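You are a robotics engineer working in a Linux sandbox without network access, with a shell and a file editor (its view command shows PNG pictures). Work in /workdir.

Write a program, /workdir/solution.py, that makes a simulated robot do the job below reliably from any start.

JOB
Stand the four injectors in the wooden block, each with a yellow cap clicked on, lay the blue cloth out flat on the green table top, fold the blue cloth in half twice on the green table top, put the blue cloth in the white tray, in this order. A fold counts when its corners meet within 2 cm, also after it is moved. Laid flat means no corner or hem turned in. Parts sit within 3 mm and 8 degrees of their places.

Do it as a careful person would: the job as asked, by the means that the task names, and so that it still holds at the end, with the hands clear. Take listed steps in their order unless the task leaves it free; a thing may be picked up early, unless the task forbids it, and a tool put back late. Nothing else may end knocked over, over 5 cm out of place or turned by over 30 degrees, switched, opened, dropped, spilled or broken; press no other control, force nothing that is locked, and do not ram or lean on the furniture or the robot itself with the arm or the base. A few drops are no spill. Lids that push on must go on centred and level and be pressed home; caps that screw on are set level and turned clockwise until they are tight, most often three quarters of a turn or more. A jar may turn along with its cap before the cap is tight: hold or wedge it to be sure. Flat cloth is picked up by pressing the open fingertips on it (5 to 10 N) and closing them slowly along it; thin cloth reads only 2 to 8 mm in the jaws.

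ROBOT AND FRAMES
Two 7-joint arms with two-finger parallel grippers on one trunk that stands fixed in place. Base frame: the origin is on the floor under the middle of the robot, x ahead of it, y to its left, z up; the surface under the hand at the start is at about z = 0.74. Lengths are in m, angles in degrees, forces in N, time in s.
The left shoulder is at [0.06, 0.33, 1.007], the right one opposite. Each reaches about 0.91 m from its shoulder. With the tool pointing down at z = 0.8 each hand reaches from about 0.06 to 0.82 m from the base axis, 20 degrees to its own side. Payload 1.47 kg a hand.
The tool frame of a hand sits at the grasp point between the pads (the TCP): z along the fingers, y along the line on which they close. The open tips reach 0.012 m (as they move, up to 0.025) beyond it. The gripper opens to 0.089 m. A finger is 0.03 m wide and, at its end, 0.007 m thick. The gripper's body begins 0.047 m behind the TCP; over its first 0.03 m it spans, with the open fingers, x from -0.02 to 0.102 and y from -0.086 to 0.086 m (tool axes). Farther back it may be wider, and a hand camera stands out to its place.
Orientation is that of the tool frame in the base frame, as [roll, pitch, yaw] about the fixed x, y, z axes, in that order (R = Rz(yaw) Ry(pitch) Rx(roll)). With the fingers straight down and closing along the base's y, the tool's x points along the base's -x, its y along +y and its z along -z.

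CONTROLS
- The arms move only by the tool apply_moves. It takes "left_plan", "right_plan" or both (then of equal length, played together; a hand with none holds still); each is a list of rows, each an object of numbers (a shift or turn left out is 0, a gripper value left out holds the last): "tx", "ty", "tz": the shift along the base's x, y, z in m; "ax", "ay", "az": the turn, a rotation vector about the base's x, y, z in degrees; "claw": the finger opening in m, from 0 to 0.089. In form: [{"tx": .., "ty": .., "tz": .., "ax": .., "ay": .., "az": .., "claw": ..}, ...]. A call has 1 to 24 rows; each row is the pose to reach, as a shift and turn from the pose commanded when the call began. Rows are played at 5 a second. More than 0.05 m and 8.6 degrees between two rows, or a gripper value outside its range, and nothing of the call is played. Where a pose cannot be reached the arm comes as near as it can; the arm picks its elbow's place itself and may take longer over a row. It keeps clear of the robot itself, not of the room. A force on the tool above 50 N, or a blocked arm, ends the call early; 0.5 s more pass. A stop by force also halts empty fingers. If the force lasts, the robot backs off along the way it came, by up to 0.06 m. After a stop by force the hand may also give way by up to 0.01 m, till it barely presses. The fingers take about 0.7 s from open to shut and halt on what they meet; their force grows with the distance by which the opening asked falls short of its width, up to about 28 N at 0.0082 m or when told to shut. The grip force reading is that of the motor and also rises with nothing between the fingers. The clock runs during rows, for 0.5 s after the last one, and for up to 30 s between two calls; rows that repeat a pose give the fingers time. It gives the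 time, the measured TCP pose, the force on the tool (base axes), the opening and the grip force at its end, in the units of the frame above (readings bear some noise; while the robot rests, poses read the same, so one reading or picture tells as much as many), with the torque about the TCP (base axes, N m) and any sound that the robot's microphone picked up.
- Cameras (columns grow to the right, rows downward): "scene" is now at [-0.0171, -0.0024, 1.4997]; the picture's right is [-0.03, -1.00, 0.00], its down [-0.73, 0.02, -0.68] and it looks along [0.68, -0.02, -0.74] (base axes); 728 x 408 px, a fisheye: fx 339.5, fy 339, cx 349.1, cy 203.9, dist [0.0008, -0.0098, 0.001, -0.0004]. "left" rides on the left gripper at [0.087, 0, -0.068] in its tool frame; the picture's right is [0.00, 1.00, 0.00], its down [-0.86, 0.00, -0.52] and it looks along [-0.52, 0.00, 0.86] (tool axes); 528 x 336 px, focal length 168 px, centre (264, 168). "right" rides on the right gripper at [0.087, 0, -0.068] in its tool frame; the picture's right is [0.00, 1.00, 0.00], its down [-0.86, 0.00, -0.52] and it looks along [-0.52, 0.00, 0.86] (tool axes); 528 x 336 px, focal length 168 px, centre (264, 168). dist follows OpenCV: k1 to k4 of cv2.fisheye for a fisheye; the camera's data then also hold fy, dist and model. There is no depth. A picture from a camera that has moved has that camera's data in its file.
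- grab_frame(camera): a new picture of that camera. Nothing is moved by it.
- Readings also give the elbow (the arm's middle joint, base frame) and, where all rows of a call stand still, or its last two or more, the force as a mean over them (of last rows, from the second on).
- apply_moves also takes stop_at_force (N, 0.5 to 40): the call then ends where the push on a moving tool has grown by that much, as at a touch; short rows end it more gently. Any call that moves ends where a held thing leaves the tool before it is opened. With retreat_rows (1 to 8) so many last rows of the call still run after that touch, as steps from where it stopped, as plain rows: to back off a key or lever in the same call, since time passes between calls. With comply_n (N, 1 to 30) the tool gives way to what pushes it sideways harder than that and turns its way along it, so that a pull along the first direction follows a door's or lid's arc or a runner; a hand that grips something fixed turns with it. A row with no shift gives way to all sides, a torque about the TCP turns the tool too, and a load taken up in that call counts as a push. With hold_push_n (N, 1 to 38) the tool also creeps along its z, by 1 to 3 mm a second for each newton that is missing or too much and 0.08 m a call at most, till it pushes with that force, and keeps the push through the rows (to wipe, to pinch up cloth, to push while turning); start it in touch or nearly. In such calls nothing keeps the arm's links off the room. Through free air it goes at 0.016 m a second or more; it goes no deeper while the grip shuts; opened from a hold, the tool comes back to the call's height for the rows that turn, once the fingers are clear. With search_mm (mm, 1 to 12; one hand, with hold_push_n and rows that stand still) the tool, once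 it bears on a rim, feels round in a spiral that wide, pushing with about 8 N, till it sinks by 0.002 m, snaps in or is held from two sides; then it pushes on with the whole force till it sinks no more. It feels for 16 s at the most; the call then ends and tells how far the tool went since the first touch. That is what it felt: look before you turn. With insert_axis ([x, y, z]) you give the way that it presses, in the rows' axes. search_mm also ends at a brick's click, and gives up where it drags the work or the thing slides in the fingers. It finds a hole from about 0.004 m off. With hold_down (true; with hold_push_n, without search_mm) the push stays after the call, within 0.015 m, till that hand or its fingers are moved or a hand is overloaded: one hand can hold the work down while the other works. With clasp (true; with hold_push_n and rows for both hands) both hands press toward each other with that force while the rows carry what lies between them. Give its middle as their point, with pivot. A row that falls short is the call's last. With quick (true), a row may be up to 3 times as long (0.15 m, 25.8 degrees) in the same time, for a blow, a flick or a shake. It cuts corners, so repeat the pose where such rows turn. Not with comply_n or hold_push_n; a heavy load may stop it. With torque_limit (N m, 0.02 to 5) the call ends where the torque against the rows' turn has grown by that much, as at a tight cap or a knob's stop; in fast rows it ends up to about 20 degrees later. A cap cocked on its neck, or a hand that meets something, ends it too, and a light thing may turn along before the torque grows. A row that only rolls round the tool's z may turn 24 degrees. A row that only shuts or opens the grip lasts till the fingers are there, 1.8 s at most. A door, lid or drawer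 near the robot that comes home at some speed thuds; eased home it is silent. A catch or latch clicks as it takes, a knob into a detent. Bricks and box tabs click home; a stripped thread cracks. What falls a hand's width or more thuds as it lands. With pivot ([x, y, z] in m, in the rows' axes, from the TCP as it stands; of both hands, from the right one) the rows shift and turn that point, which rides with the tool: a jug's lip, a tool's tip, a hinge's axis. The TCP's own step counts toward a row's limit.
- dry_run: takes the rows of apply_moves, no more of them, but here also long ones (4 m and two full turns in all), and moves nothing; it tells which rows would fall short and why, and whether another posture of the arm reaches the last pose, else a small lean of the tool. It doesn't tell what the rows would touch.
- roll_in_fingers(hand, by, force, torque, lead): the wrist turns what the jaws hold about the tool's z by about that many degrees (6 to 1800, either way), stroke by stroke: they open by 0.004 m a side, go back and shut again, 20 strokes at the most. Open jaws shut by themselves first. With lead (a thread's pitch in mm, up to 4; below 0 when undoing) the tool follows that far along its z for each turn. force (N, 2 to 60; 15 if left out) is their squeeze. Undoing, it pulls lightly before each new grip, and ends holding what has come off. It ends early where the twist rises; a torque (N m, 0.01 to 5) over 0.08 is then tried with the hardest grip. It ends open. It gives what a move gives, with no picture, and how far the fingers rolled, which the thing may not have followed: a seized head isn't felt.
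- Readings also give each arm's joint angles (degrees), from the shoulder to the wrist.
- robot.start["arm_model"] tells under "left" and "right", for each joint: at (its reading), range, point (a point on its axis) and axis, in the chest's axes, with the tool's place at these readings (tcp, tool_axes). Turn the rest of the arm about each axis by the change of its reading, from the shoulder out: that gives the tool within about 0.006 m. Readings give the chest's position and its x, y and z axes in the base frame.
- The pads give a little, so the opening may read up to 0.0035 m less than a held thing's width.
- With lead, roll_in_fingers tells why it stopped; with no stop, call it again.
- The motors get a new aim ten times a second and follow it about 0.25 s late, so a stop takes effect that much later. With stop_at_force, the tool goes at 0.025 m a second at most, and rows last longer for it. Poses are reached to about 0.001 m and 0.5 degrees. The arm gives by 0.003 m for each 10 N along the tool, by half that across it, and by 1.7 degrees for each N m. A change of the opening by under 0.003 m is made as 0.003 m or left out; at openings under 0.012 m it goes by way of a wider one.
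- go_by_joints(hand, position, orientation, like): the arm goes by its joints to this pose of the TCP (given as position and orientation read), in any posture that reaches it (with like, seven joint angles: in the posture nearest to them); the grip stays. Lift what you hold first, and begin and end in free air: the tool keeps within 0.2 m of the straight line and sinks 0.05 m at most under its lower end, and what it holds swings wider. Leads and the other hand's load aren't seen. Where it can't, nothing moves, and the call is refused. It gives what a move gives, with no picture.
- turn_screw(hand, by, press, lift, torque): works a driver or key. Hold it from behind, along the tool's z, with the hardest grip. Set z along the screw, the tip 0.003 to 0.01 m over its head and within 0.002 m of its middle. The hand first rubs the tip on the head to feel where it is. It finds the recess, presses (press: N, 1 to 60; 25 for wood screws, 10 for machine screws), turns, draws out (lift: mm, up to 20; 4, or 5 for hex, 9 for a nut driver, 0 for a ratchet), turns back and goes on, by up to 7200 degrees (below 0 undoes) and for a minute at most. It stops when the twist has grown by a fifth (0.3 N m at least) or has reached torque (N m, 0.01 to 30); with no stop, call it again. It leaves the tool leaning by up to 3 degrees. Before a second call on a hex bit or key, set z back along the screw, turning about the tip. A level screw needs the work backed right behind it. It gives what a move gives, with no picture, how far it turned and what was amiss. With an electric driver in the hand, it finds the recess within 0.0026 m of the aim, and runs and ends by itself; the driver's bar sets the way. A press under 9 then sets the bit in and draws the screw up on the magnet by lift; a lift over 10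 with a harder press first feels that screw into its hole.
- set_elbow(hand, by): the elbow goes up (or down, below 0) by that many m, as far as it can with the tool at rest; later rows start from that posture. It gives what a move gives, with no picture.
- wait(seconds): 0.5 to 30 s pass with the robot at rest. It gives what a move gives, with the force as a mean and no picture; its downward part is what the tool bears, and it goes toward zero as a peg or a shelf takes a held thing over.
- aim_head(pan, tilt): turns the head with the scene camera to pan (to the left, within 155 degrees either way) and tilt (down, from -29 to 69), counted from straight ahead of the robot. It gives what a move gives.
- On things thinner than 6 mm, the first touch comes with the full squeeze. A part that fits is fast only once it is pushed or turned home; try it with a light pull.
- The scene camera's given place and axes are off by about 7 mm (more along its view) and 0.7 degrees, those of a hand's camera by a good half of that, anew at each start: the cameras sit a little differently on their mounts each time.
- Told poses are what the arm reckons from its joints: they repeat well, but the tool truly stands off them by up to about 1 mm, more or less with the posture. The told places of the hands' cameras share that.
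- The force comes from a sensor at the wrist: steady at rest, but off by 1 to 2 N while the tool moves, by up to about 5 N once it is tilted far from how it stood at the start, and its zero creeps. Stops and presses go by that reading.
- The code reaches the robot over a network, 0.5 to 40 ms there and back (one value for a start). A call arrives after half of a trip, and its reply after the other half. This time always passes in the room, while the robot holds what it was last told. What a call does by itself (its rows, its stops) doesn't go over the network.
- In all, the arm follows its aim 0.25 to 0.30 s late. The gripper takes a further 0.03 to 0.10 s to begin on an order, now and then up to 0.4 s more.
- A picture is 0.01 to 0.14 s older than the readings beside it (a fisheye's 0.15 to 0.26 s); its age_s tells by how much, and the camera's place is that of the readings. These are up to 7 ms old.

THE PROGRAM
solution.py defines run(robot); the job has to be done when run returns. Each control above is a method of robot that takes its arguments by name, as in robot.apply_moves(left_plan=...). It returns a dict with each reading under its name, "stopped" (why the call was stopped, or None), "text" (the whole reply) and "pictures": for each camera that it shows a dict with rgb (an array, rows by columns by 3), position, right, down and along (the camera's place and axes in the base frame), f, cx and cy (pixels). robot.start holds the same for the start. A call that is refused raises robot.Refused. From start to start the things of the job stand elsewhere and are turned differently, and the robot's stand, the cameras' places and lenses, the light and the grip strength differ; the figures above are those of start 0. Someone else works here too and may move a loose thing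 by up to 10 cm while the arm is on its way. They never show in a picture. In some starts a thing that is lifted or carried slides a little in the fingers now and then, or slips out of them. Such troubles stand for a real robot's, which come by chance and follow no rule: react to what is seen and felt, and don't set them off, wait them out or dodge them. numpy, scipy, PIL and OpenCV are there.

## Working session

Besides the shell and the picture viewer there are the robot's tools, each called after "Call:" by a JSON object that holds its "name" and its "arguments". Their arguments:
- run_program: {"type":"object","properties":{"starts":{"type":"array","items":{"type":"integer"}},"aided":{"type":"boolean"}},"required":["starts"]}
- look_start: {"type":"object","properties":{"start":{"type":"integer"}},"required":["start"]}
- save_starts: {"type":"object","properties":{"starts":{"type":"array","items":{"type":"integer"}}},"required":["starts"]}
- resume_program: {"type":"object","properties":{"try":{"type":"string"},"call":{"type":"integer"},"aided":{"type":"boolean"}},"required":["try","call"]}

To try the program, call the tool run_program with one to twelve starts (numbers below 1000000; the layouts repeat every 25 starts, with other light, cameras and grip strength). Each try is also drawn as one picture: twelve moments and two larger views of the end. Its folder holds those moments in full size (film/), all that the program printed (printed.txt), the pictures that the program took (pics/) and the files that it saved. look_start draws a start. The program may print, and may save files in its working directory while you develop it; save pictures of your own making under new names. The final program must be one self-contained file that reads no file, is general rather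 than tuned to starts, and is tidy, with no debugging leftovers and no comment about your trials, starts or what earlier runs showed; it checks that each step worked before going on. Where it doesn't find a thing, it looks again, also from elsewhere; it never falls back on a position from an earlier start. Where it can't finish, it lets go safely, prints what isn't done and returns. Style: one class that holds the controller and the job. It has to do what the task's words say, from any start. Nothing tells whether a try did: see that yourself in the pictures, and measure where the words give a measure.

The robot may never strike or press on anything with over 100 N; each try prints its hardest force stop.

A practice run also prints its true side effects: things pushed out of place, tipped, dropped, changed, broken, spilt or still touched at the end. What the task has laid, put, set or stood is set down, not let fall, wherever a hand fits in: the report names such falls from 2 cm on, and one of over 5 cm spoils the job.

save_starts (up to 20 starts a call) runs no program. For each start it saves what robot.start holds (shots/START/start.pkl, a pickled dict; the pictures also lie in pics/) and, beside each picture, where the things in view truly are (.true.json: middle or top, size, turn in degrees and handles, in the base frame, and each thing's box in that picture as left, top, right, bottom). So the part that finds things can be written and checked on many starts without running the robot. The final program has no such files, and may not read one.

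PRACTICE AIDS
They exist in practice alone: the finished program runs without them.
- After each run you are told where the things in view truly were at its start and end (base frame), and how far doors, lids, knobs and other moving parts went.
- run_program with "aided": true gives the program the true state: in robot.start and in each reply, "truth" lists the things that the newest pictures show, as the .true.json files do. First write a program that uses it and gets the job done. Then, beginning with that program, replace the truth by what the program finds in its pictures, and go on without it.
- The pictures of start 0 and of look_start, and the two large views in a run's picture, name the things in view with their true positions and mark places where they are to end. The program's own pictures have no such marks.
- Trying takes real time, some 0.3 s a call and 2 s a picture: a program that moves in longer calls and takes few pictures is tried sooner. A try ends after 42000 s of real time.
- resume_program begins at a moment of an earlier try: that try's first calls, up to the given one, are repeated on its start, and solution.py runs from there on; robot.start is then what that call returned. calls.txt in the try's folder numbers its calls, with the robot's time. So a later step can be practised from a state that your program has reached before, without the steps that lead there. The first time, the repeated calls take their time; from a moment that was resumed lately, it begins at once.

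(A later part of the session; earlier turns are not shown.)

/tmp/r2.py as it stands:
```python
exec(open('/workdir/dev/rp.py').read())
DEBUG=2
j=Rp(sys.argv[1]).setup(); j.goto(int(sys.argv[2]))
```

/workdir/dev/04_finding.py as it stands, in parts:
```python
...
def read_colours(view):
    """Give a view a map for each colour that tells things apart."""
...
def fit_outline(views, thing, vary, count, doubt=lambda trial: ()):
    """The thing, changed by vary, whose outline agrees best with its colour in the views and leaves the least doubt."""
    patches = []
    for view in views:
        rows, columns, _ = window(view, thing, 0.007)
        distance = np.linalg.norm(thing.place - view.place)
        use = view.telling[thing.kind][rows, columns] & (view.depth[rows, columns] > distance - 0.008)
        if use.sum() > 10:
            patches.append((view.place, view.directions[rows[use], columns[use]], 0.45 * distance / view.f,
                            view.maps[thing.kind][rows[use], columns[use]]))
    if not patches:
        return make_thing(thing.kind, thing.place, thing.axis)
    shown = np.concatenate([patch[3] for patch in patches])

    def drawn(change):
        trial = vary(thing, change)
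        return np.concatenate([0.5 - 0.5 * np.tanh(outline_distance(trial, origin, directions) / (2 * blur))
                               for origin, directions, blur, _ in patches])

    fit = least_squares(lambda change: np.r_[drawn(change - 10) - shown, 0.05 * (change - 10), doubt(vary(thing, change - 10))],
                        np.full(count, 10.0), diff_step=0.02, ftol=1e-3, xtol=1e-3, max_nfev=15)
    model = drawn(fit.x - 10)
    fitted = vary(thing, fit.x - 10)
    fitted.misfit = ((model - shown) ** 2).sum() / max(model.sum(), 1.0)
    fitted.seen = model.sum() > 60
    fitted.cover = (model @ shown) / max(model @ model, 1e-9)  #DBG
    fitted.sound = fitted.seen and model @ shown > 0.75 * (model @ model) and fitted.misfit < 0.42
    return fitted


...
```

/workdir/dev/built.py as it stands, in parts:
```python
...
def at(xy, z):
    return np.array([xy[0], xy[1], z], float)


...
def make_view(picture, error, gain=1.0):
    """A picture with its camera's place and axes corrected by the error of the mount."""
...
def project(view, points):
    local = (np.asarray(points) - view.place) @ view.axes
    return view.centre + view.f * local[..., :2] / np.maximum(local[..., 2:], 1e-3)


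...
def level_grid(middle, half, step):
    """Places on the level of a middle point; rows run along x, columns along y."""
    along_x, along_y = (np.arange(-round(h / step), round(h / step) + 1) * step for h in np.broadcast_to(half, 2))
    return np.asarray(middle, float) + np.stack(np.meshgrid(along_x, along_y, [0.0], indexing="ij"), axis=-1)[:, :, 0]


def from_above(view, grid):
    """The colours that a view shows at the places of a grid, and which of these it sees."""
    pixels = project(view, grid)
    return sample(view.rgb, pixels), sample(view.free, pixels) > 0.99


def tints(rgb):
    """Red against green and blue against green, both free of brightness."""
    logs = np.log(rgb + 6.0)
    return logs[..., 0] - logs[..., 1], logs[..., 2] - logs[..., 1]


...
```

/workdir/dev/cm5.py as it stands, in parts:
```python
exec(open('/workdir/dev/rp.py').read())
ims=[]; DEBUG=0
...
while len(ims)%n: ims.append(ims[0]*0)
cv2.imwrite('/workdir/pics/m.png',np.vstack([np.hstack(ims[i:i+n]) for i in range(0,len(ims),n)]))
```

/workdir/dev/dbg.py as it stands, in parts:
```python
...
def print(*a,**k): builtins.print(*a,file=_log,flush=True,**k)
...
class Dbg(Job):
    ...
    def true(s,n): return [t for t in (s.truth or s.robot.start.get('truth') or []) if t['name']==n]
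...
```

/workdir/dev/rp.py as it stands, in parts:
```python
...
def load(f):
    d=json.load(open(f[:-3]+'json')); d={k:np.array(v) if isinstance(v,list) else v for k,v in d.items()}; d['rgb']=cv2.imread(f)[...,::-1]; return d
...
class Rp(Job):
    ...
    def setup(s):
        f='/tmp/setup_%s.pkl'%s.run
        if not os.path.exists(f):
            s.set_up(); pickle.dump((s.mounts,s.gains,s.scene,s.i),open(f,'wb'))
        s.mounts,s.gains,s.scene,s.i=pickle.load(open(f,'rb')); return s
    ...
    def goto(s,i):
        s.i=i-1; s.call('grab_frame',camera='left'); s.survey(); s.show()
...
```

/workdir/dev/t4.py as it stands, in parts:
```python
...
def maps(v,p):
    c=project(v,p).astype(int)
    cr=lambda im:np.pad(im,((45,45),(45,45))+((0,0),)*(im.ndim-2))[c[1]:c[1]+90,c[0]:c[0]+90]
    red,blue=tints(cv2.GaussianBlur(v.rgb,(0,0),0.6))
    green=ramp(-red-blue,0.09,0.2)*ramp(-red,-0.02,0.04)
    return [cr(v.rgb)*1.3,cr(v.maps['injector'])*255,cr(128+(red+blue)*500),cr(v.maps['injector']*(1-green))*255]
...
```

```bash
cd /workdir && sed -i 's/^    fitted.sound = fitted.seen and model @ shown/    fitted.cover = (model @ shown) \/ max(model @ model, 1e-9)  #DBG\n&/' dev/04_finding.py && sed -i "s/print('   try', kind, thing.place, thing.axis, 'mis %.2f' % thing.misfit, thing.sound, index, row, column)/print('   try', kind, thing.place, thing.axis, 'mis %.2f cov %.2f' % (thing.misfit, getattr(thing, 'cover', 0)), thing.sound, index, row, column, evidence(views, 'steel', thing.place + np.outer([0.004, 0.012, 0.02, 0.028], thing.axis))[0].max())/" dev/04_finding.py && time python3 /tmp/r2.py 159_start18 127 2>&1 | tail -40; ls runs/159_start20 runs/159_start20/film | head -40
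```

```text
   try injector [ 0.4296 -0.0073  0.7524] [0.6512 0.7589 0.    ] mis 0.27 cov 0.68 False 1 112 265 1.0
   try injector [0.531  0.1085 0.7524] [-0.9801  0.1984  0.    ] mis 0.63 cov 0.23 False 0 224 222 0.44890103
   try injector [ 0.43   -0.0069  0.7524] [0.6489 0.7608 0.    ] mis 0.28 cov 0.68 False 0 178 263 1.0
   try injector [ 0.5063 -0.063   0.7524] [-0.7338  0.6793  0.    ] mis 0.80 cov 0.09 False 1 67 228 0.61463106
   try injector [ 0.4296 -0.0075  0.7524] [0.6502 0.7598 0.    ] mis 0.27 cov 0.68 False 0 156 283 1.0
   try cap [0.4437 0.1312 0.747 ] [0. 0. 1.] mis 0.20 cov 1.07 True 3 6 285 0.0
   try cap [0.5101 0.1898 0.7485] [-0.2664 -0.9639 -0.    ] mis 0.23 cov 1.15 True 3 54 240 0.0
   try cap [0.3104 0.3948 0.759 ] [0. 0. 1.] mis 0.08 cov 1.11 True 4 119 366 0.0
   try cap [0.5051 0.0706 0.747 ] [0. 0. 1.] mis 0.18 cov 1.14 True 2 62 227 0.04741417
   try injector [ 0.4363 -0.0014  0.7524] [-0.636  -0.7717  0.    ] mis 0.30 cov 0.66 False 2 0 268 1.0
   try injector [ 0.4299 -0.0071  0.7524] [0.6488 0.761  0.    ] mis 0.28 cov 0.68 False 0 167 273 1.0
   try injector [ 0.4297 -0.0074  0.7524] [0.6492 0.7606 0.    ] mis 0.27 cov 0.68 False 1 100 275 1.0
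   try injector [0.5593 0.4969 0.7477] [0.0734 0.9918 0.1043] mis 0.52 cov 0.40 False 7 251 275 0.08930883
   try injector [0.5424 0.4983 0.7659] [-0.5451  0.7285  0.4148] mis 0.42 cov 0.69 False 7 270 272 0.03993953
   try injector [ 0.4308 -0.0072  0.7594] [ 0.6207  0.7495 -0.2304] mis 0.27 cov 0.68 False 2 17 262 1.0
   try injector [ 0.4296 -0.0073  0.7524] [0.6512 0.7589 0.    ] mis 0.27 cov 0.68 False 1 112 265 1.0
   try injector [0.542  0.0725 0.7524] [-0.9478  0.3189  0.    ] mis 0.87 cov 0.04 False 0 224 222 0.275089
   try injector [ 0.43   -0.0069  0.7524] [0.6489 0.7608 0.    ] mis 0.28 cov 0.68 False 0 178 263 1.0
   try cap [0.3105 0.3947 0.759 ] [0. 0. 1.] mis 0.12 cov 1.00 True 7 214 452 0.173785
   try cap [0.4439 0.1313 0.747 ] [0. 0. 1.] mis 0.18 cov 1.11 True 3 6 285 0.0
   try cap [0.5103 0.1895 0.747 ] [-0. -0. -1.] mis 0.23 cov 1.15 True 6 84 161 0.0
   try cap [0.5051 0.0711 0.747 ] [0. 0. 1.] mis 0.20 cov 1.16 True 2 62 227 0.06695078
   try injector [ 0.4303 -0.0064  0.7524] [0.6489 0.7609 0.    ] mis 0.23 cov 0.73 False 9 73 204 0.97555065
   try injector [ 0.4302 -0.0064  0.7524] [0.6487 0.761  0.    ] mis 0.23 cov 0.73 False 2 0 268 0.9760641
   try injector [ 0.4302 -0.0064  0.7524] [0.6492 0.7606 0.    ] mis 0.23 cov 0.73 False 9 52 218 0.98077667
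   try injector [ 0.4302 -0.0065  0.7524] [0.6514 0.7587 0.    ] mis 0.23 cov 0.73 False 10 107 346 0.9884826
   try injector [ 0.4302 -0.0064  0.7524] [0.6489 0.7609 0.    ] mis 0.23 cov 0.73 False 0 167 273 0.9760641
   try injector [ 0.4302 -0.0064  0.7524] [0.6493 0.7605 0.    ] mis 0.23 cov 0.73 False 1 100 275 0.980995
   try injector [0.5609 0.4929 0.7514] [0.07   0.9804 0.1841] mis 0.55 cov 0.32 False 7 251 275 0.12569249
   try injector [0.5637 0.4953 0.7518] [0.168  0.9633 0.2094] mis 0.64 cov 0.22 False 7 270 272 0.20631745
   try injector [ 0.4302 -0.0064  0.7524] [0.6486 0.7611 0.    ] mis 0.23 cov 0.73 False 2 17 262 0.9783184
   try cap [0.3105 0.3949 0.759 ] [0. 0. 1.] mis 0.11 cov 1.02 True 7 214 452 0.14328755
   try cap [0.4438 0.1311 0.747 ] [0. 0. 1.] mis 0.19 cov 1.12 True 3 6 285 0.0
   try cap [0.5103 0.1895 0.747 ] [-0. -0. -1.] mis 0.20 cov 1.11 True 6 84 161 0.0
   try cap [0.5051 0.0708 0.747 ] [0. 0. 1.] mis 0.23 cov 1.16 True 9 117 170 0.033386953
#138 11 views blk [0.4236 0.3289 0.802 ] bsk [0.4197 0.5967 0.785 ] [('i', 'block', 0), ('i', 'block', 1), ('i', 'block', 2)]
     cap [0.3105 0.3949 0.759 ] [0. 0. 1.] 0.11
     cap [0.4438 0.1311 0.747 ] [0. 0. 1.] 0.19
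     cap [0.5103 0.1895 0.747 ] [-0. -0. -1.] 0.20
     cap [0.5051 0.0708 0.747 ] [0. 0. 1.] 0.23
runs/159_start20:
calls.txt
film
film.png
pics
printed.txt
solution.py

runs/159_start20/film:
00_0s.png
01_84s.png
02_199s.png
03_416s.png
04_809s.png
05_1113s.png
06_1379s.png
07_1881s.png
08_2571s.png
09_3160s.png
10_3688s.png
11_4251s.png
real	0m20.962s
user	0m20.218s
sys	0m0.728s
```

```bash
cd /workdir && cat > /tmp/r3.py <<'E'
exec(open('/workdir/dev/rp.py').read())
j=Rp(sys.argv[1]).setup(); j.goto(int(sys.argv[2])); p=np.array(eval(sys.argv[3]))
print(j.gains)
tiles=[]
for v in j.scene.views:
    c=project(v,p).round().astype(int)
    if 40<c[0]<488 and 40<c[1]<296:
        sl=(slice(c[1]-40,c[1]+40),slice(c[0]-40,c[0]+40))
        red,blue=tints(cv2.GaussianBlur(v.rgb,(0,0),0.6))
        g=lambda a:np.repeat(np.clip(a,0,255)[...,None],3,-1)
        tiles.append(np.vstack([np.clip(v.rgb[sl],0,255),g(v.maps['injector'][sl]*255),g(red[sl]*300+128),g(blue[sl]*300+128)]))
im=np.hstack(tiles[:5]).astype(np.uint8)
cv2.imwrite('/workdir/pics/m.png',cv2.resize(im,None,fx=3,fy=3,interpolation=cv2.INTER_NEAREST)[...,::-1])
E
python3 /tmp/r3.py 159_start18 127 "[0.43,-0.007,0.7524]" | tail -2
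```

```text
     cap [0.5051 0.0708 0.747 ] [0. 0. 1.] 0.23
{'left': array([1.1467, 1.1458, 1.1842], dtype=float32), 'right': array([1.0118, 0.9649, 0.9574], dtype=float32)}
```

View /workdir/pics/m.png

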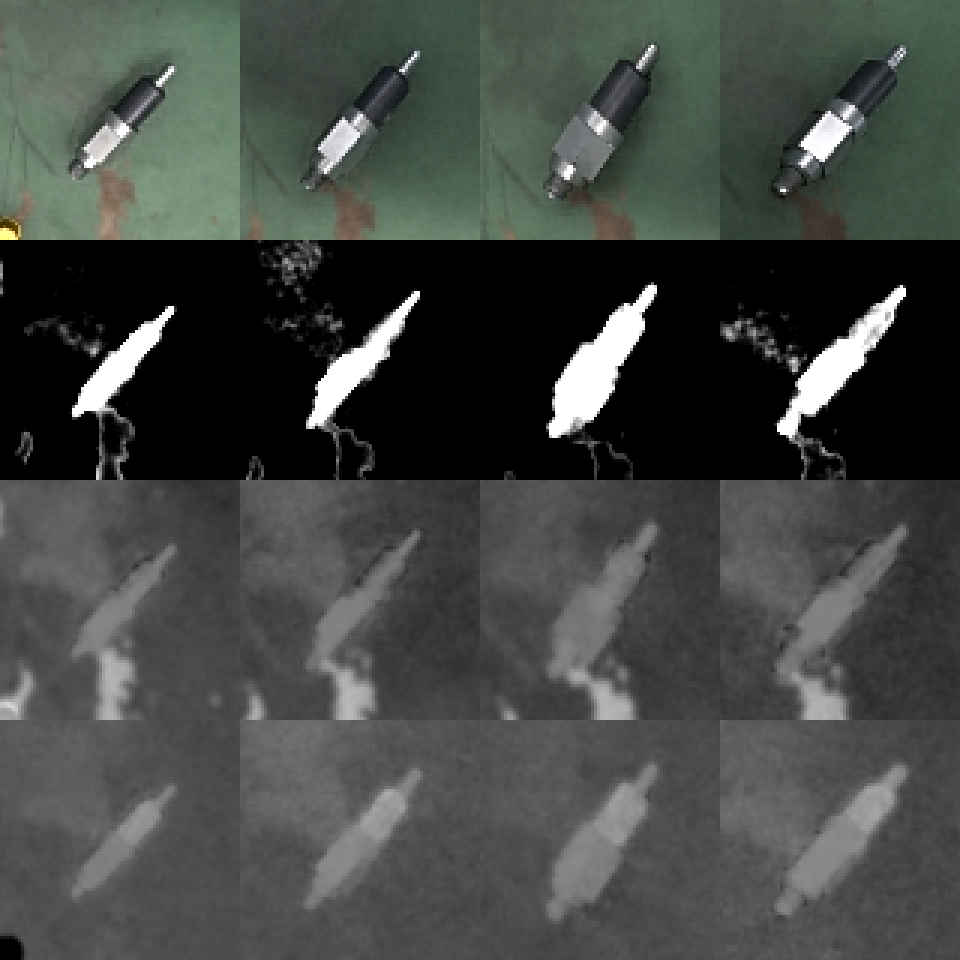

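```bash
cd /workdir && python3 - <<'E'
p='dev/04_finding.py'; s=open(p).read()
s=s.replace("""    fitted.cover = (model @ shown) / max(model @ model, 1e-9)  #DBG
    fitted.sound = fitted.seen and model @ shown > 0.75 * (model @ model) and fitted.misfit < 0.42
""","""    covered = model @ shown / max(model @ model, 1.0)
    fitted.sound = fitted.seen and covered > 0.58 and fitted.misfit < (0.42 if covered > 0.75 else 0.37)
""")
s=s.replace("""'mis %.2f cov %.2f' % (thing.misfit, getattr(thing, 'cover', 0))""","""'mis %.2f' % thing.misfit""")
open(p,'w').write(s)
E
cat > /tmp/r4.py <<'E'
exec(open('/workdir/dev/rp.py').read())
DEBUG=0
tiles=[]
for run in sys.argv[1:]:
    j=Rp(run).setup(); b=j.scene.boxes['board']
    vs=[read_colours(make_view(load(j.files[i]),j.mounts['left'],j.gains['left'])) for i in (14,15)]
    g=level_grid(at(b.top+[0.2,0.08,0],0.76),0.25,0.00125)
    im,seen=from_above(vs[1],g); im=np.clip(im,0,255).astype(np.uint8)[::-1,::-1].copy()
    for n,bx in j.scene.boxes.items():
        c=np.array([bx.top+bx.turn@(bx.half*[a,d,0]) for a,d in ((1,1),(1,-1),(-1,-1),(-1,1))])
        px=((g[-1,-1]-c)[:,1::-1]/0.00125).astype(np.int32); cv2.polylines(im,[px],True,(255,0,255),1)
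    cv2.putText(im,run+' %.2f %.2f'%tuple(b.top[:2]),(3,14),0,0.5,(255,255,0)); tiles.append(im)
while len(tiles)%4: tiles.append(tiles[0]*0)
cv2.imwrite('/workdir/pics/m.png',np.vstack([np.hstack(tiles[i:i+4]) for i in range(0,len(tiles),4)])[...,::-1])
E
time python3 /tmp/r4.py 159_start{15,16,17,18,19,20,21,22,23,24}; ls shots; python3 -c "
import json,glob
d=json.load(open(sorted(glob.glob('/workdir/shots/20/pics/*scene*.true.json'))[0])); 
for t in d if isinstance(d,list) else d['things']: print({k:v for k,v in t.items() if k!='box'})"
```

```text
0
1
10
11
12
13
14
2
3
4
5
6
7
8
9
real	0m1.080s
user	0m1.139s
sys	0m0.116s
Traceback (most recent call last):
  File "<string>", line 3, in <module>
    d=json.load(open(sorted(glob.glob('/workdir/shots/20/pics/*scene*.true.json'))[0]));
                     ~~~~~~~~~~~~~~~~~~~~~~~~~~~~~~~~~~~~~~~~~~~~~~~~~~~~~~~~~~~~~^^^
IndexError: list index out of range
```

View /workdir/pics/m.png

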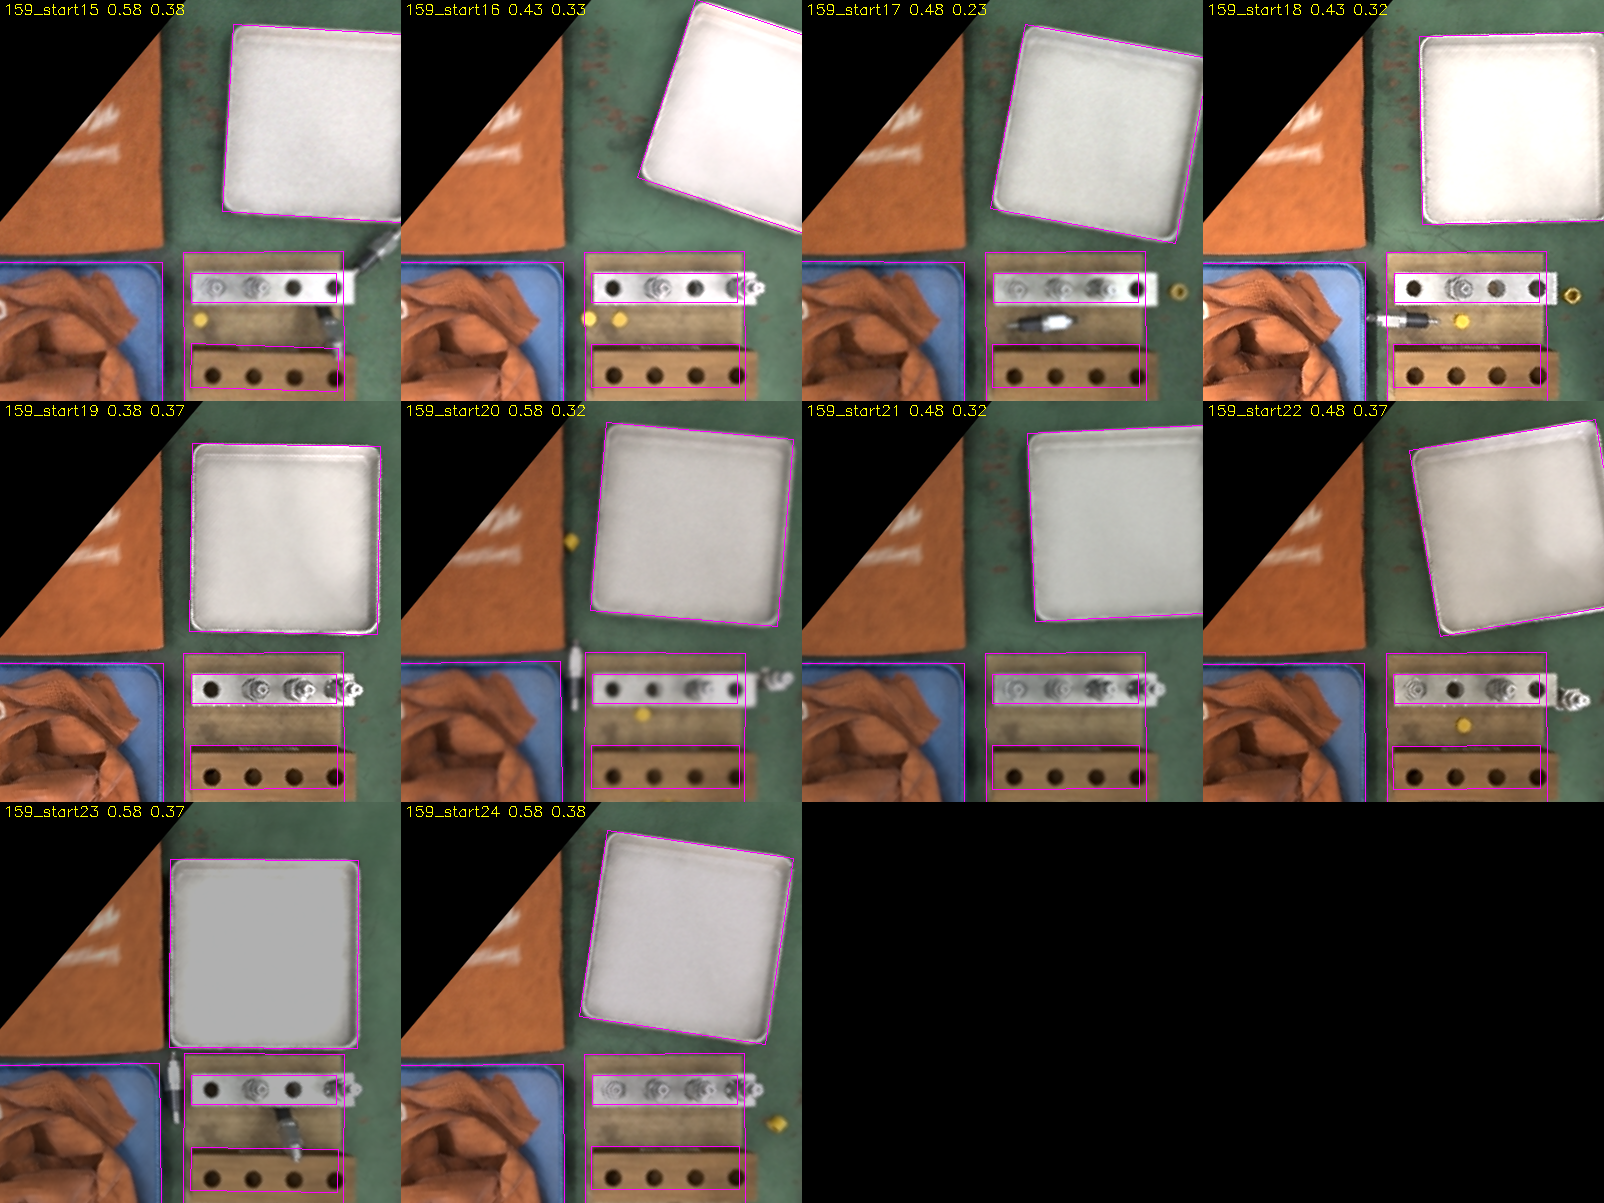

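```bash
cd /workdir && cat dev/ecommon.py h.sh; nproc; for r in 155 156 157 158; do for d in runs/${r}_start*; do echo "$d: $(grep -hE 'loop|^> (fold|tray)|S2|S3' $d/log.txt | sed -E 's/ +#[0-9]+ loop 0 op [0-9.]+//' | cut -c1-42 | tr '\n' '|' | cut -c1-330)"; done; done; python3 -c "
import json,glob
d=json.load(open(sorted(glob.glob('/workdir/shots/3/pics/*scene*.true.json'))[0])); print(str(d)[:2500])"
```

```text
#!/bin/bash
python3 - "$@" <<'PY'
import sys,glob,re,numpy as np
for r in sys.argv[1:]:
  for d in sorted(glob.glob('/workdir/runs/%s*'%r)):
    out=[]; last=''
    for l in open(d+'/log.txt'):
        l=l.strip()
        if 'CLOTH' in l:
            K=np.array([eval(x) for x in re.findall(r'\([-\d,]+\)',l)]); last=l.split()[0]
            if len(K)==4:
                K=K[np.argsort(K[:,2],kind='stable')]; last+=' '+re.search(r'S\d+',l)[0]; det=''.join('(%d,%d)'%tuple(k[:2]-K[0,:2]) for k in K[1:])
            else: det=''
        elif l.startswith('mis1'):
            K=K[np.argsort(K[:,1])]; out.append('\n  %s m1 %.0f/%.0f'%(last.split()[0],float(l.split()[1])*1e3,max(np.linalg.norm((K[0]-K[1])[:2]),np.linalg.norm((K[2]-K[3])[:2]))))
        elif ' close ' in l: out.append('['+l.split('close ')[1]+']')
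        elif l.startswith('> '): out.append(l[2:40])
        elif l.startswith('mis2'): out.append('%s%s m2 %.0f'%(last.split()[-1],det,float(l.split()[1])*1e3))
        elif ' loop ' in l: out.append(re.sub(r'\.(?=[ \]])','',re.sub(' +',' ',l.split('loop 0')[-1]).replace('op ','').replace('asym ','a').replace('rest ','r')))
        elif l.startswith('tray') and float(l.split()[5])>-0.1: out.append('| TRAY sp%.0f %s%s m %.0f'%(float(l.split()[2])*1e3,last.split()[-1],det,float(l.split()[7])*1e3))
        elif ' pinch ' in l and out and ('m2' in out[-1] or 'TRAY' in out[-1]) and "'right'" not in l: out.append('w'+l.split()[-1][:-2])
        elif re.search('DONE|Error|Trouble|Done|Stopped',l): out.append(l[:40])
    print(d.split('start')[-1],*out)
PY
2
runs/155_start262: #7 546s CLOTH 0.520 0.49 0.75 S307 (-126,1|  #10 loop r0.3/313|  #14 loop r0.6/312|  #18 loop op54 w4.0|  #23 loop l-3.2/288|  #28 loop op36 w4.0|> tray False|
runs/156_start251: #166 347s CLOTH 0.528 0.51 0.753 S318 (-12|  #169 loop r-0.8/318|  #174 loop op40 w33.9|  #178 loop r-0.6/313|  #182 loop op54 w3.8|  #187 loop l0.8/291|  #192 loop op36 w3.5|#206 429s CLOTH 0.270 0.26 0.759 S23 (-138|#219 452s CLOTH 0.271 0.26 0.759 S23 (-138|#242 500s CLOTH 0.253 0.26 0.772 S32 (158,|#254 524s CLOTH 0.252 0.26
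runs/156_start252: #103 198s CLOTH 0.583 0.57 0.776 S304 (144|#119 239s CLOTH 0.663 0.64 0.774 S339 (140|#135 280s CLOTH 0.706 0.69 0.763 S358 (150|#151 323s CLOTH 0.833 0.8 0.774 S398 (150,|#244 543s CLOTH 0.530 0.5 0.747 S318 (-127|  #247 loop r0.8/319|  #252 loop op40 w34.3|  #256 loop r1.6/317|  #260 loop op54 w10.5|#270 580s CLOTH 0.476 0.46 
runs/156_start255: #73 111s CLOTH 0.292 0.3 0.804 S200 (98,-3|#102 195s CLOTH 0.787 0.76 0.77 S389 (160,|#247 556s CLOTH 0.527 0.49 0.746 S318 (-12|  #250 loop r-2.0/320|  #255 loop op40 w33.6|  #259 loop r2.6/312|  #263 loop op54 w4.0|  #268 loop l0.7/300|  #273 loop op36 w3.2|#322 708s CLOTH 0.242 0.25 0.775 S21 (159,|> tray True|
runs/156_start256: #75 120s CLOTH 0.303 0.29 0.795 S230 (69,-|#91 165s CLOTH 0.507 0.49 0.781 S289 (195,|#107 210s CLOTH 0.629 0.61 0.777 S314 (157|#123 252s CLOTH 0.736 0.71 0.781 S358 (168|#139 293s CLOTH 0.853 0.83 0.781 S390 (161|#203 453s CLOTH 0.530 0.51 0.75 S319 (-120|  #206 loop r-3.4/321|  #211 loop op40 w34.0|  #215 loop r2.6/310|  #219
runs/156_start300: #89 159s CLOTH 0.290 0.29 0.806 S221 (166,|#105 208s CLOTH 0.502 0.49 0.785 S309 (104|#121 252s CLOTH 0.526 0.51 0.773 S281 (63,|#137 294s CLOTH 0.573 0.55 0.769 S354 (59,|#153 340s CLOTH 0.583 0.56 0.762 S324 (145|#260 605s CLOTH 0.534 0.53 0.747 S318 (-12|  #263 loop r-1.5/321|  #268 loop op40 w33.9|  #272 loop r3.0/315|  #276
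runs/156_start303: #89 153s CLOTH 0.563 0.55 0.794 S337 (165,|#105 198s CLOTH 0.519 0.5 0.784 S270 (132,|#121 239s CLOTH 0.682 0.66 0.786 S345 (128|#137 280s CLOTH 0.696 0.67 0.776 S343 (142|#153 323s CLOTH 0.699 0.68 0.771 S372 (138|#178 381s CLOTH 0.772 0.75 0.78 S396 (-48,|#194 423s CLOTH 0.763 0.74 0.772 S397 (-52|#225 505s CLOTH 0.823 0.79 0.
runs/156_start306: #75 119s CLOTH 0.301 0.29 0.795 S230 (63,-|#91 165s CLOTH 0.571 0.56 0.774 S300 (192,|#109 212s CLOTH 0.648 0.63 0.773 S319 (159|#125 254s CLOTH 0.792 0.77 0.775 S388 (168|#301 698s CLOTH 0.529 0.53 0.747 S317 (-12|  #304 loop r1.2/316|  #309 loop op40 w34.4|  #313 loop r-0.9/310|  #317 loop op54 w4.1|  #322 loop l-0.3/294|  #32
runs/156_start307: #87 151s CLOTH 0.466 0.46 0.787 S299 (178,|#103 195s CLOTH 0.738 0.71 0.775 S362 (169|#119 236s CLOTH 0.847 0.82 0.769 S370 (175|#135 276s CLOTH 0.774 0.75 0.773 S365 (173|#151 320s CLOTH 0.764 0.75 0.769 S361 (189|#167 365s CLOTH 0.714 0.69 0.771 S350 (162|#183 407s CLOTH 0.794 0.77 0.768 S365 (85,|#254 579s CLOTH 0.527 0.52 0.
runs/156_start308: #89 154s CLOTH 0.316 0.31 0.792 S236 (152,|#105 201s CLOTH 0.545 0.53 0.785 S298 (158|#122 247s CLOTH 0.725 0.7 0.779 S342 (165,|#138 289s CLOTH 0.804 0.78 0.773 S356 (190|#155 336s CLOTH 0.761 0.74 0.773 S353 (166|#286 660s CLOTH 0.527 0.49 0.75 S315 (-127|  #289 loop r-1.0/317|  #294 loop op40 w33.5|  #298 loop r1.1/311|  #302
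runs/156_start311: #89 153s CLOTH 0.377 0.37 0.799 S270 (164,|#105 199s CLOTH 0.628 0.61 0.785 S337 (166|#124 246s CLOTH 0.502 0.49 0.789 S309 (170|#140 290s CLOTH 0.640 0.63 0.785 S368 (171|#156 334s CLOTH 0.676 0.66 0.784 S370 (168|#250 558s CLOTH 0.529 0.53 0.747 S318 (-12|  #253 loop r-0.8/318|  #258 loop op40 w33.6|  #262 loop r0.9/313|  #266
runs/156_start312: #73 110s CLOTH 0.243 0.24 0.798 S201 (116,|#87 150s CLOTH 0.650 0.63 0.776 S341 (188,|#103 194s CLOTH 0.532 0.52 0.776 S352 (190|#119 238s CLOTH 0.736 0.71 0.777 S382 (183|#196 426s CLOTH 0.534 0.52 0.746 S317 (-12|  #199 loop r2.2/322|  #204 loop op40 w34.3|  #208 loop r0.0/313|  #212 loop op54 w3.9|  #217 loop l-2.5/295|  #222
runs/156_start314: #87 147s CLOTH 0.357 0.36 0.789 S231 (170,|#103 192s CLOTH 0.596 0.58 0.785 S326 (164|#119 235s CLOTH 0.436 0.43 0.785 S306 (168|#135 276s CLOTH 0.528 0.52 0.789 S354 (174|#151 320s CLOTH 0.717 0.7 0.777 S385 (175,|#166 362s CLOTH 0.754 0.73 0.778 S393 (62,|#325 756s CLOTH 0.528 0.52 0.746 S319 (-12|  #328 loop r-0.5/318|  #333 
runs/157_start251: #87 151s CLOTH 0.668 0.65 0.779 S394 (186,|#103 196s CLOTH 0.738 0.73 0.77 S376 (155,|#207 447s CLOTH 0.532 0.5 0.749 S317 (-127| w 5.9 asym -5.1 rest 210|#248 527s CLOTH 0.472 0.46 0.772 S315 (-10|#262 561s CLOTH 0.521 0.5 0.775 S323 (-136| w 8.0 asym 0.6 rest 192|#303 638s CLOTH 0.429 0.41 0.784 S280 (-12|#317 674s CLOTH 0.524
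runs/157_start252: #103 199s CLOTH 0.580 0.56 0.775 S308 (143|#119 240s CLOTH 0.664 0.64 0.773 S346 (141|#135 281s CLOTH 0.700 0.68 0.773 S359 (146|#152 328s CLOTH 0.793 0.76 0.776 S392 (147|#230 513s CLOTH 0.533 0.5 0.746 S320 (-127| w 3.5 asym -5.3 rest 196|#271 593s CLOTH 0.470 0.46 0.786 S314 (-78|#285 628s CLOTH 0.518 0.52 0.753 S319 (-12| w 
runs/157_start255: #73 111s CLOTH 0.292 0.3 0.804 S200 (98,-3|#121 219s CLOTH 0.659 0.63 0.77 S296 (40,-|#138 262s CLOTH 0.747 0.72 0.768 S305 (30,|#153 305s CLOTH 0.742 0.72 0.766 S308 (-75|#228 485s CLOTH 0.525 0.5 0.753 S317 (-127| w 4.0 asym 1.4 rest 198|> fold True|> tray True|#384 788s CLOTH 0.306 0.3 0.781 S281 (12,-|#400 832s CLOTH 0.329 0
runs/157_start256: #75 120s CLOTH 0.303 0.29 0.795 S230 (69,-|#91 166s CLOTH 0.511 0.5 0.779 S282 (193,-|#107 212s CLOTH 0.557 0.54 0.786 S315 (152|#123 254s CLOTH 0.747 0.72 0.778 S356 (175|#138 297s CLOTH 0.715 0.69 0.783 S364 (-89|#226 517s CLOTH 0.751 0.73 0.749 S367 (-17|#240 552s CLOTH 0.929 0.89 0.748 S399 (-15|#349 831s CLOTH 0.538 0.52 0.
runs/157_start300: #87 156s CLOTH 0.293 0.29 0.806 S221 (164,|#103 205s CLOTH 0.518 0.5 0.782 S303 (112,|#119 248s CLOTH 0.516 0.5 0.772 S273 (64,1|#135 290s CLOTH 0.563 0.54 0.77 S312 (66,1|#151 337s CLOTH 0.604 0.59 0.779 S330 (159|#167 382s CLOTH 0.625 0.61 0.77 S362 (207,|#183 427s CLOTH 0.590 0.58 0.783 S313 (156|#373 897s CLOTH 0.527 0.51 0.
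runs/157_start303: #89 152s CLOTH 0.562 0.55 0.789 S346 (160,|#105 198s CLOTH 0.502 0.49 0.787 S267 (149|#121 240s CLOTH 0.663 0.64 0.788 S346 (139|#137 280s CLOTH 0.703 0.68 0.785 S351 (157|#153 323s CLOTH 0.709 0.69 0.783 S380 (158|#169 365s CLOTH 0.738 0.72 0.782 S363 (162|#291 666s CLOTH 0.789 0.77 0.756 S388 (79,|#379 889s CLOTH 0.766 0.76 0.
runs/157_start306: #75 120s CLOTH 0.301 0.29 0.795 S230 (63,-|#91 165s CLOTH 0.508 0.5 0.776 S289 (197,1|#107 211s CLOTH 0.530 0.52 0.786 S313 (158|#123 255s CLOTH 0.747 0.73 0.781 S361 (184|#139 300s CLOTH 0.747 0.73 0.785 S380 (-87|#235 544s CLOTH 0.777 0.76 0.758 S391 (-17|#387 931s CLOTH 0.528 0.53 0.747 S317 (-12| w 4.1 asym 2.9 rest 199|#429
runs/157_start307: #87 151s CLOTH 0.402 0.4 0.788 S248 (175,-|#103 196s CLOTH 0.644 0.62 0.781 S336 (169|#119 238s CLOTH 0.717 0.69 0.782 S348 (170|#135 279s CLOTH 0.849 0.81 0.761 S368 (180|#153 323s CLOTH 0.832 0.8 0.761 S366 (44,1|#302 689s CLOTH 0.527 0.52 0.76 S318 (-121| w 6.0 asym -0.3 rest 202|> fold True|> tray True|#457 994s CLOTH 0.291 
runs/157_start308: #89 154s CLOTH 0.318 0.31 0.792 S238 (153,|#105 202s CLOTH 0.566 0.55 0.785 S295 (156|#122 246s CLOTH 0.661 0.64 0.783 S336 (158|#138 290s CLOTH 0.780 0.75 0.775 S384 (162|#351 818s CLOTH 0.534 0.49 0.749 S317 (-12| w 4.0 asym -2.7 rest 203|> fold True|> tray True|#515 1133s CLOTH 0.198 0.2 0.778 S32 (38,-|#531 1179s CLOTH 0.257
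runs/157_start311: #90 155s CLOTH 0.391 0.39 0.799 S274 (159,|#106 201s CLOTH 0.673 0.66 0.782 S351 (157|#125 247s CLOTH 0.692 0.68 0.782 S355 (166|#242 532s CLOTH 0.528 0.51 0.751 S318 (-12| w 3.8 asym -3.6 rest 196|> fold True|#326 693s CLOTH 0.242 0.25 0.769 S21 (178,|#347 724s CLOTH 0.243 0.25 0.767 S20 (181,|> tray True|#364 753s CLOTH 0.243 
runs/157_start312: #73 110s CLOTH 0.243 0.24 0.798 S201 (115,|#87 150s CLOTH 0.646 0.63 0.777 S340 (187,|#103 195s CLOTH 0.535 0.52 0.775 S353 (188|#119 238s CLOTH 0.750 0.72 0.781 S376 (186|#219 468s CLOTH 0.528 0.51 0.749 S317 (-12| w 3.5 asym -1.0 rest 201|> fold True|> tray True|#358 730s CLOTH 0.234 0.23 0.794 S217 (-39|#374 769s CLOTH 0.293 
runs/157_start314: #87 147s CLOTH 0.355 0.35 0.79 S231 (169,-|#103 192s CLOTH 0.702 0.67 0.776 S334 (164|#119 233s CLOTH 0.723 0.7 0.775 S340 (162,|#135 274s CLOTH 0.814 0.79 0.77 S389 (166,|#349 788s CLOTH 0.527 0.51 0.748 S317 (-12| w 4.1 asym -0.9 rest 201|> fold True|> tray True|#490 1052s CLOTH 0.415 0.4 0.782 S370 (107|#506 1087s CLOTH 0.553
runs/158_start311: 
{'time_s': 0.0, 'things': [{'name': 'tested injector', 'centre': [0.525, 0.381, 0.784], 'size': [0.025, 0.025, 0.09], 'yaw': -92.0, 'tilt': 12, 'foot_top_z': [0.737, 0.831], 'box': [214, 165, 224, 187]}, {'name': 'tested injector', 'centre': [0.354, 0.3, 0.765], 'size': [0.025, 0.025, 0.09], 'yaw': 85.0, 'tilt': 94, 'foot_top_z': [0.749, 0.781], 'box': [220, 228, 254, 241]}, {'name': 'tested injector', 'centre': [0.52, 0.252, 0.802], 'size': [0.025, 0.025, 0.09], 'yaw': -90.0, 'tilt': 0, 'foot_top_z': [0.757, 0.847], 'box': [255, 163, 266, 183]}, {'name': 'tested injector', 'centre': [0.478, 0.138, 0.753], 'size': [0.025, 0.025, 0.09], 'yaw': -114.0, 'tilt': 90, 'foot_top_z': [0.74, 0.765], 'box': [293, 184, 313, 211]}, {'name':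 'yellow dust cap', 'centre': [0.311, 0.306, 0.759], 'size': [0.017, 0.017, 0.014], 'yaw': 75.0, 'tilt': 0, 'foot_top_z': [0.752, 0.766]}, {'name': 'yellow dust cap', 'centre': [0.28, 0.247, 0.749], 'size': [0.017, 0.017, 0.014], 'yaw': 88.0, 'tilt': 90, 'foot_top_z': [0.736, 0.761]}, {'name': 'yellow dust cap', 'centre': [0.285, 0.384, 0.748], 'size': [0.017, 0.017, 0.014], 'yaw': 47.0, 'tilt': 89, 'foot_top_z': [0.736, 0.761]}, {'name': 'yellow dust cap', 'centre': [0.306, 0.201, 0.759], 'size': [0.017, 0.017, 0.014], 'yaw': -95.0, 'tilt': 0, 'foot_top_z': [0.752, 0.766]}, {'name': 'blue cloth', 'centre': [0.438, -0.409, 0.759], 'corners': [[0.347, -0.365, 0.752], [0.344, -0.453, 0.749], [0.54, -0.431, 0.756], [0.553, -0.391, 0.76]], 'top_z': 0.798, 'own_corners': [[0.553, -0.391, 0.76], [0.475, -0.46, 0.741], [0.374, -0.438, 0.741], [0.451, -0.324, 0.744]], 'lies_open': 0.23, 'box': [470, 178, 525, 247]}, {'name': 'green table top', 'top': [0.62, 0.09, 0.74], 'size': [1.2, 0.68], 'yaw': -90.0}, {'name': 'cloth tray', 'top': [0.695, 0.215, 0.744], 'size': [0.229, 0.229], 'yaw': -92.0}, {'name': 'carrying block', 'centre': [0.422, 0.275, 0.777], 'size': [0.184, 0.054, 0.05], 'yaw': -90.0, 'tilt': 0, 'foot_top_z': [0.752, 0.802], 'box': [212, 195, 285, 225]}, {'name': 'injector board', 'centre': [0.43, 0.275, 0.77], 'size': [0.2, 0.27, 0.06], 'yaw': -90.0, 'tilt': 0, 'foot_top_z': [0.74, 0.8], 'box': [207, 168, 294, 262]}, {'name': 'red peg', 'centre': [0.635, -0.255, 0.746], 'size': [0.072, 0.01, 0.016], 'yaw': -4.0, 'tilt': 3, 'foot_top_z': [0.737, 0.756], 'box': [436, 147, 442, 169]}, {'name': 'yellow peg', 'centre': [0.635, -0.305, 0.746], 'size': [0.072, 0.01, 0.016], 'yaw': 5.0, 'tilt': 3, 'foot_top_z': [0.737, 0.756], 'box': 
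```

```bash
cd /workdir && python3 - <<'E'
import glob,re,json,numpy as np
rows=[]
for r in range(135,158):
  for d in sorted(glob.glob('runs/%d_start*'%r)):
    try: L=open(d+'/log.txt').read().splitlines()
    except: continue
    k=0; cur=None; S=None
    for l in L:
        if 'CLOTH' in l:
            m=re.search(r'CLOTH ([\d.]+).* S(\d+)',l)
            if m:
                S=int(m[2])
                if float(m[1])>0.9: k=0
        m=re.search(r'loop 0 op ([\d.]+) w ([\d.]+) asym (-?[\d.]+) rest (\d+)',l)
        if m: cur=[r,int(d.split('start')[1]),k,*map(float,m.groups()),None]; rows.append(cur); k+=1
        if l.strip().startswith('mis2') and cur and cur[-1] is None: cur[-1]=S; k=0
F=[r for r in rows if r[2]==0]
for run in sorted({r[0] for r in F}):
    print(run,' '.join('%d:w%.0f a%.0f r%.0f>%s'%(r[1],r[4],r[5],r[6]-203,r[7] or '-') for r in F if r[0]==run))
for i in (0,3,7,11):
  d=json.load(open(sorted(glob.glob('/workdir/shots/%d/pics/*scene*.true.json'%i))[0]))
  print([{k:v for k,v in t.items() if k in('name','centre','corners','top_z')} for t in d['things'] if 'shirt' in t['name'].lower() and t.get('centre',[0,0])[0]>0 or 'board' in t['name']])
E
```

```text
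147 251:w4 a7 r11>21 252:w4 a2 r-7>46 300:w10 a-0 r10>13 303:w5 a-7 r-12>19 306:w4 a-8 r-7>39 307:w4 a-3 r-2>10 308:w4 a-0 r2>16 311:w12 a4 r13>21 312:w4 a-2 r-5>14 314:w5 a-4 r-9>12
150 251:w4 a3 r33>30 252:w3 a1 r25>11 255:w4 a1 r30>48 256:w4 a-1 r28>10 300:w4 a-10 r28>20 303:w4 a0 r33>9 306:w4 a-1 r36>33 307:w4 a3 r31>19 308:w4 a-4 r33>22 311:w4 a-2 r33>12 312:w4 a0 r31>10 314:w10 a0 r40>25
157 251:w6 a-5 r7>- 252:w4 a-5 r-7>- 255:w4 a1 r-5>12 256:w12 a6 r17>- 300:w4 a0 r-5>15 303:w4 a1 r-2>18 306:w4 a3 r-4>26 307:w6 a-0 r-1>13 308:w4 a-3 r0>13 311:w4 a-4 r-7>14 312:w4 a-1 r-2>12 314:w4 a-1 r-2>13
[{'name': 'injector board', 'centre': [0.43, 0.425, 0.77]}, {'name': 'orange t-shirt', 'centre': [0.413, 0.705, 0.783], 'corners': [[0.302, 0.804, 0.751], [0.322, 0.582, 0.751], [0.537, 0.624, 0.746], [0.504, 0.779, 0.796]], 'top_z': 0.897}]
[{'name': 'injector board', 'centre': [0.43, 0.275, 0.77]}, {'name': 'orange t-shirt', 'centre': [0.413, 0.557, 0.783], 'corners': [[0.301, 0.655, 0.751], [0.322, 0.433, 0.751], [0.537, 0.476, 0.746], [0.503, 0.631, 0.796]], 'top_z': 0.897}]
[{'name': 'injector board', 'centre': [0.48, 0.325, 0.77]}, {'name': 'orange t-shirt', 'centre': [0.463, 0.606, 0.783], 'corners': [[0.352, 0.705, 0.751], [0.372, 0.482, 0.751], [0.586, 0.524, 0.746], [0.553, 0.68, 0.796]], 'top_z': 0.897}]
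[{'name': 'orange t-shirt', 'centre': [0.563, 0.509, 0.783], 'corners': [[0.45, 0.607, 0.751], [0.475, 0.384, 0.751], [0.688, 0.43, 0.746], [0.652, 0.585, 0.796]], 'top_z': 0.896}]
```

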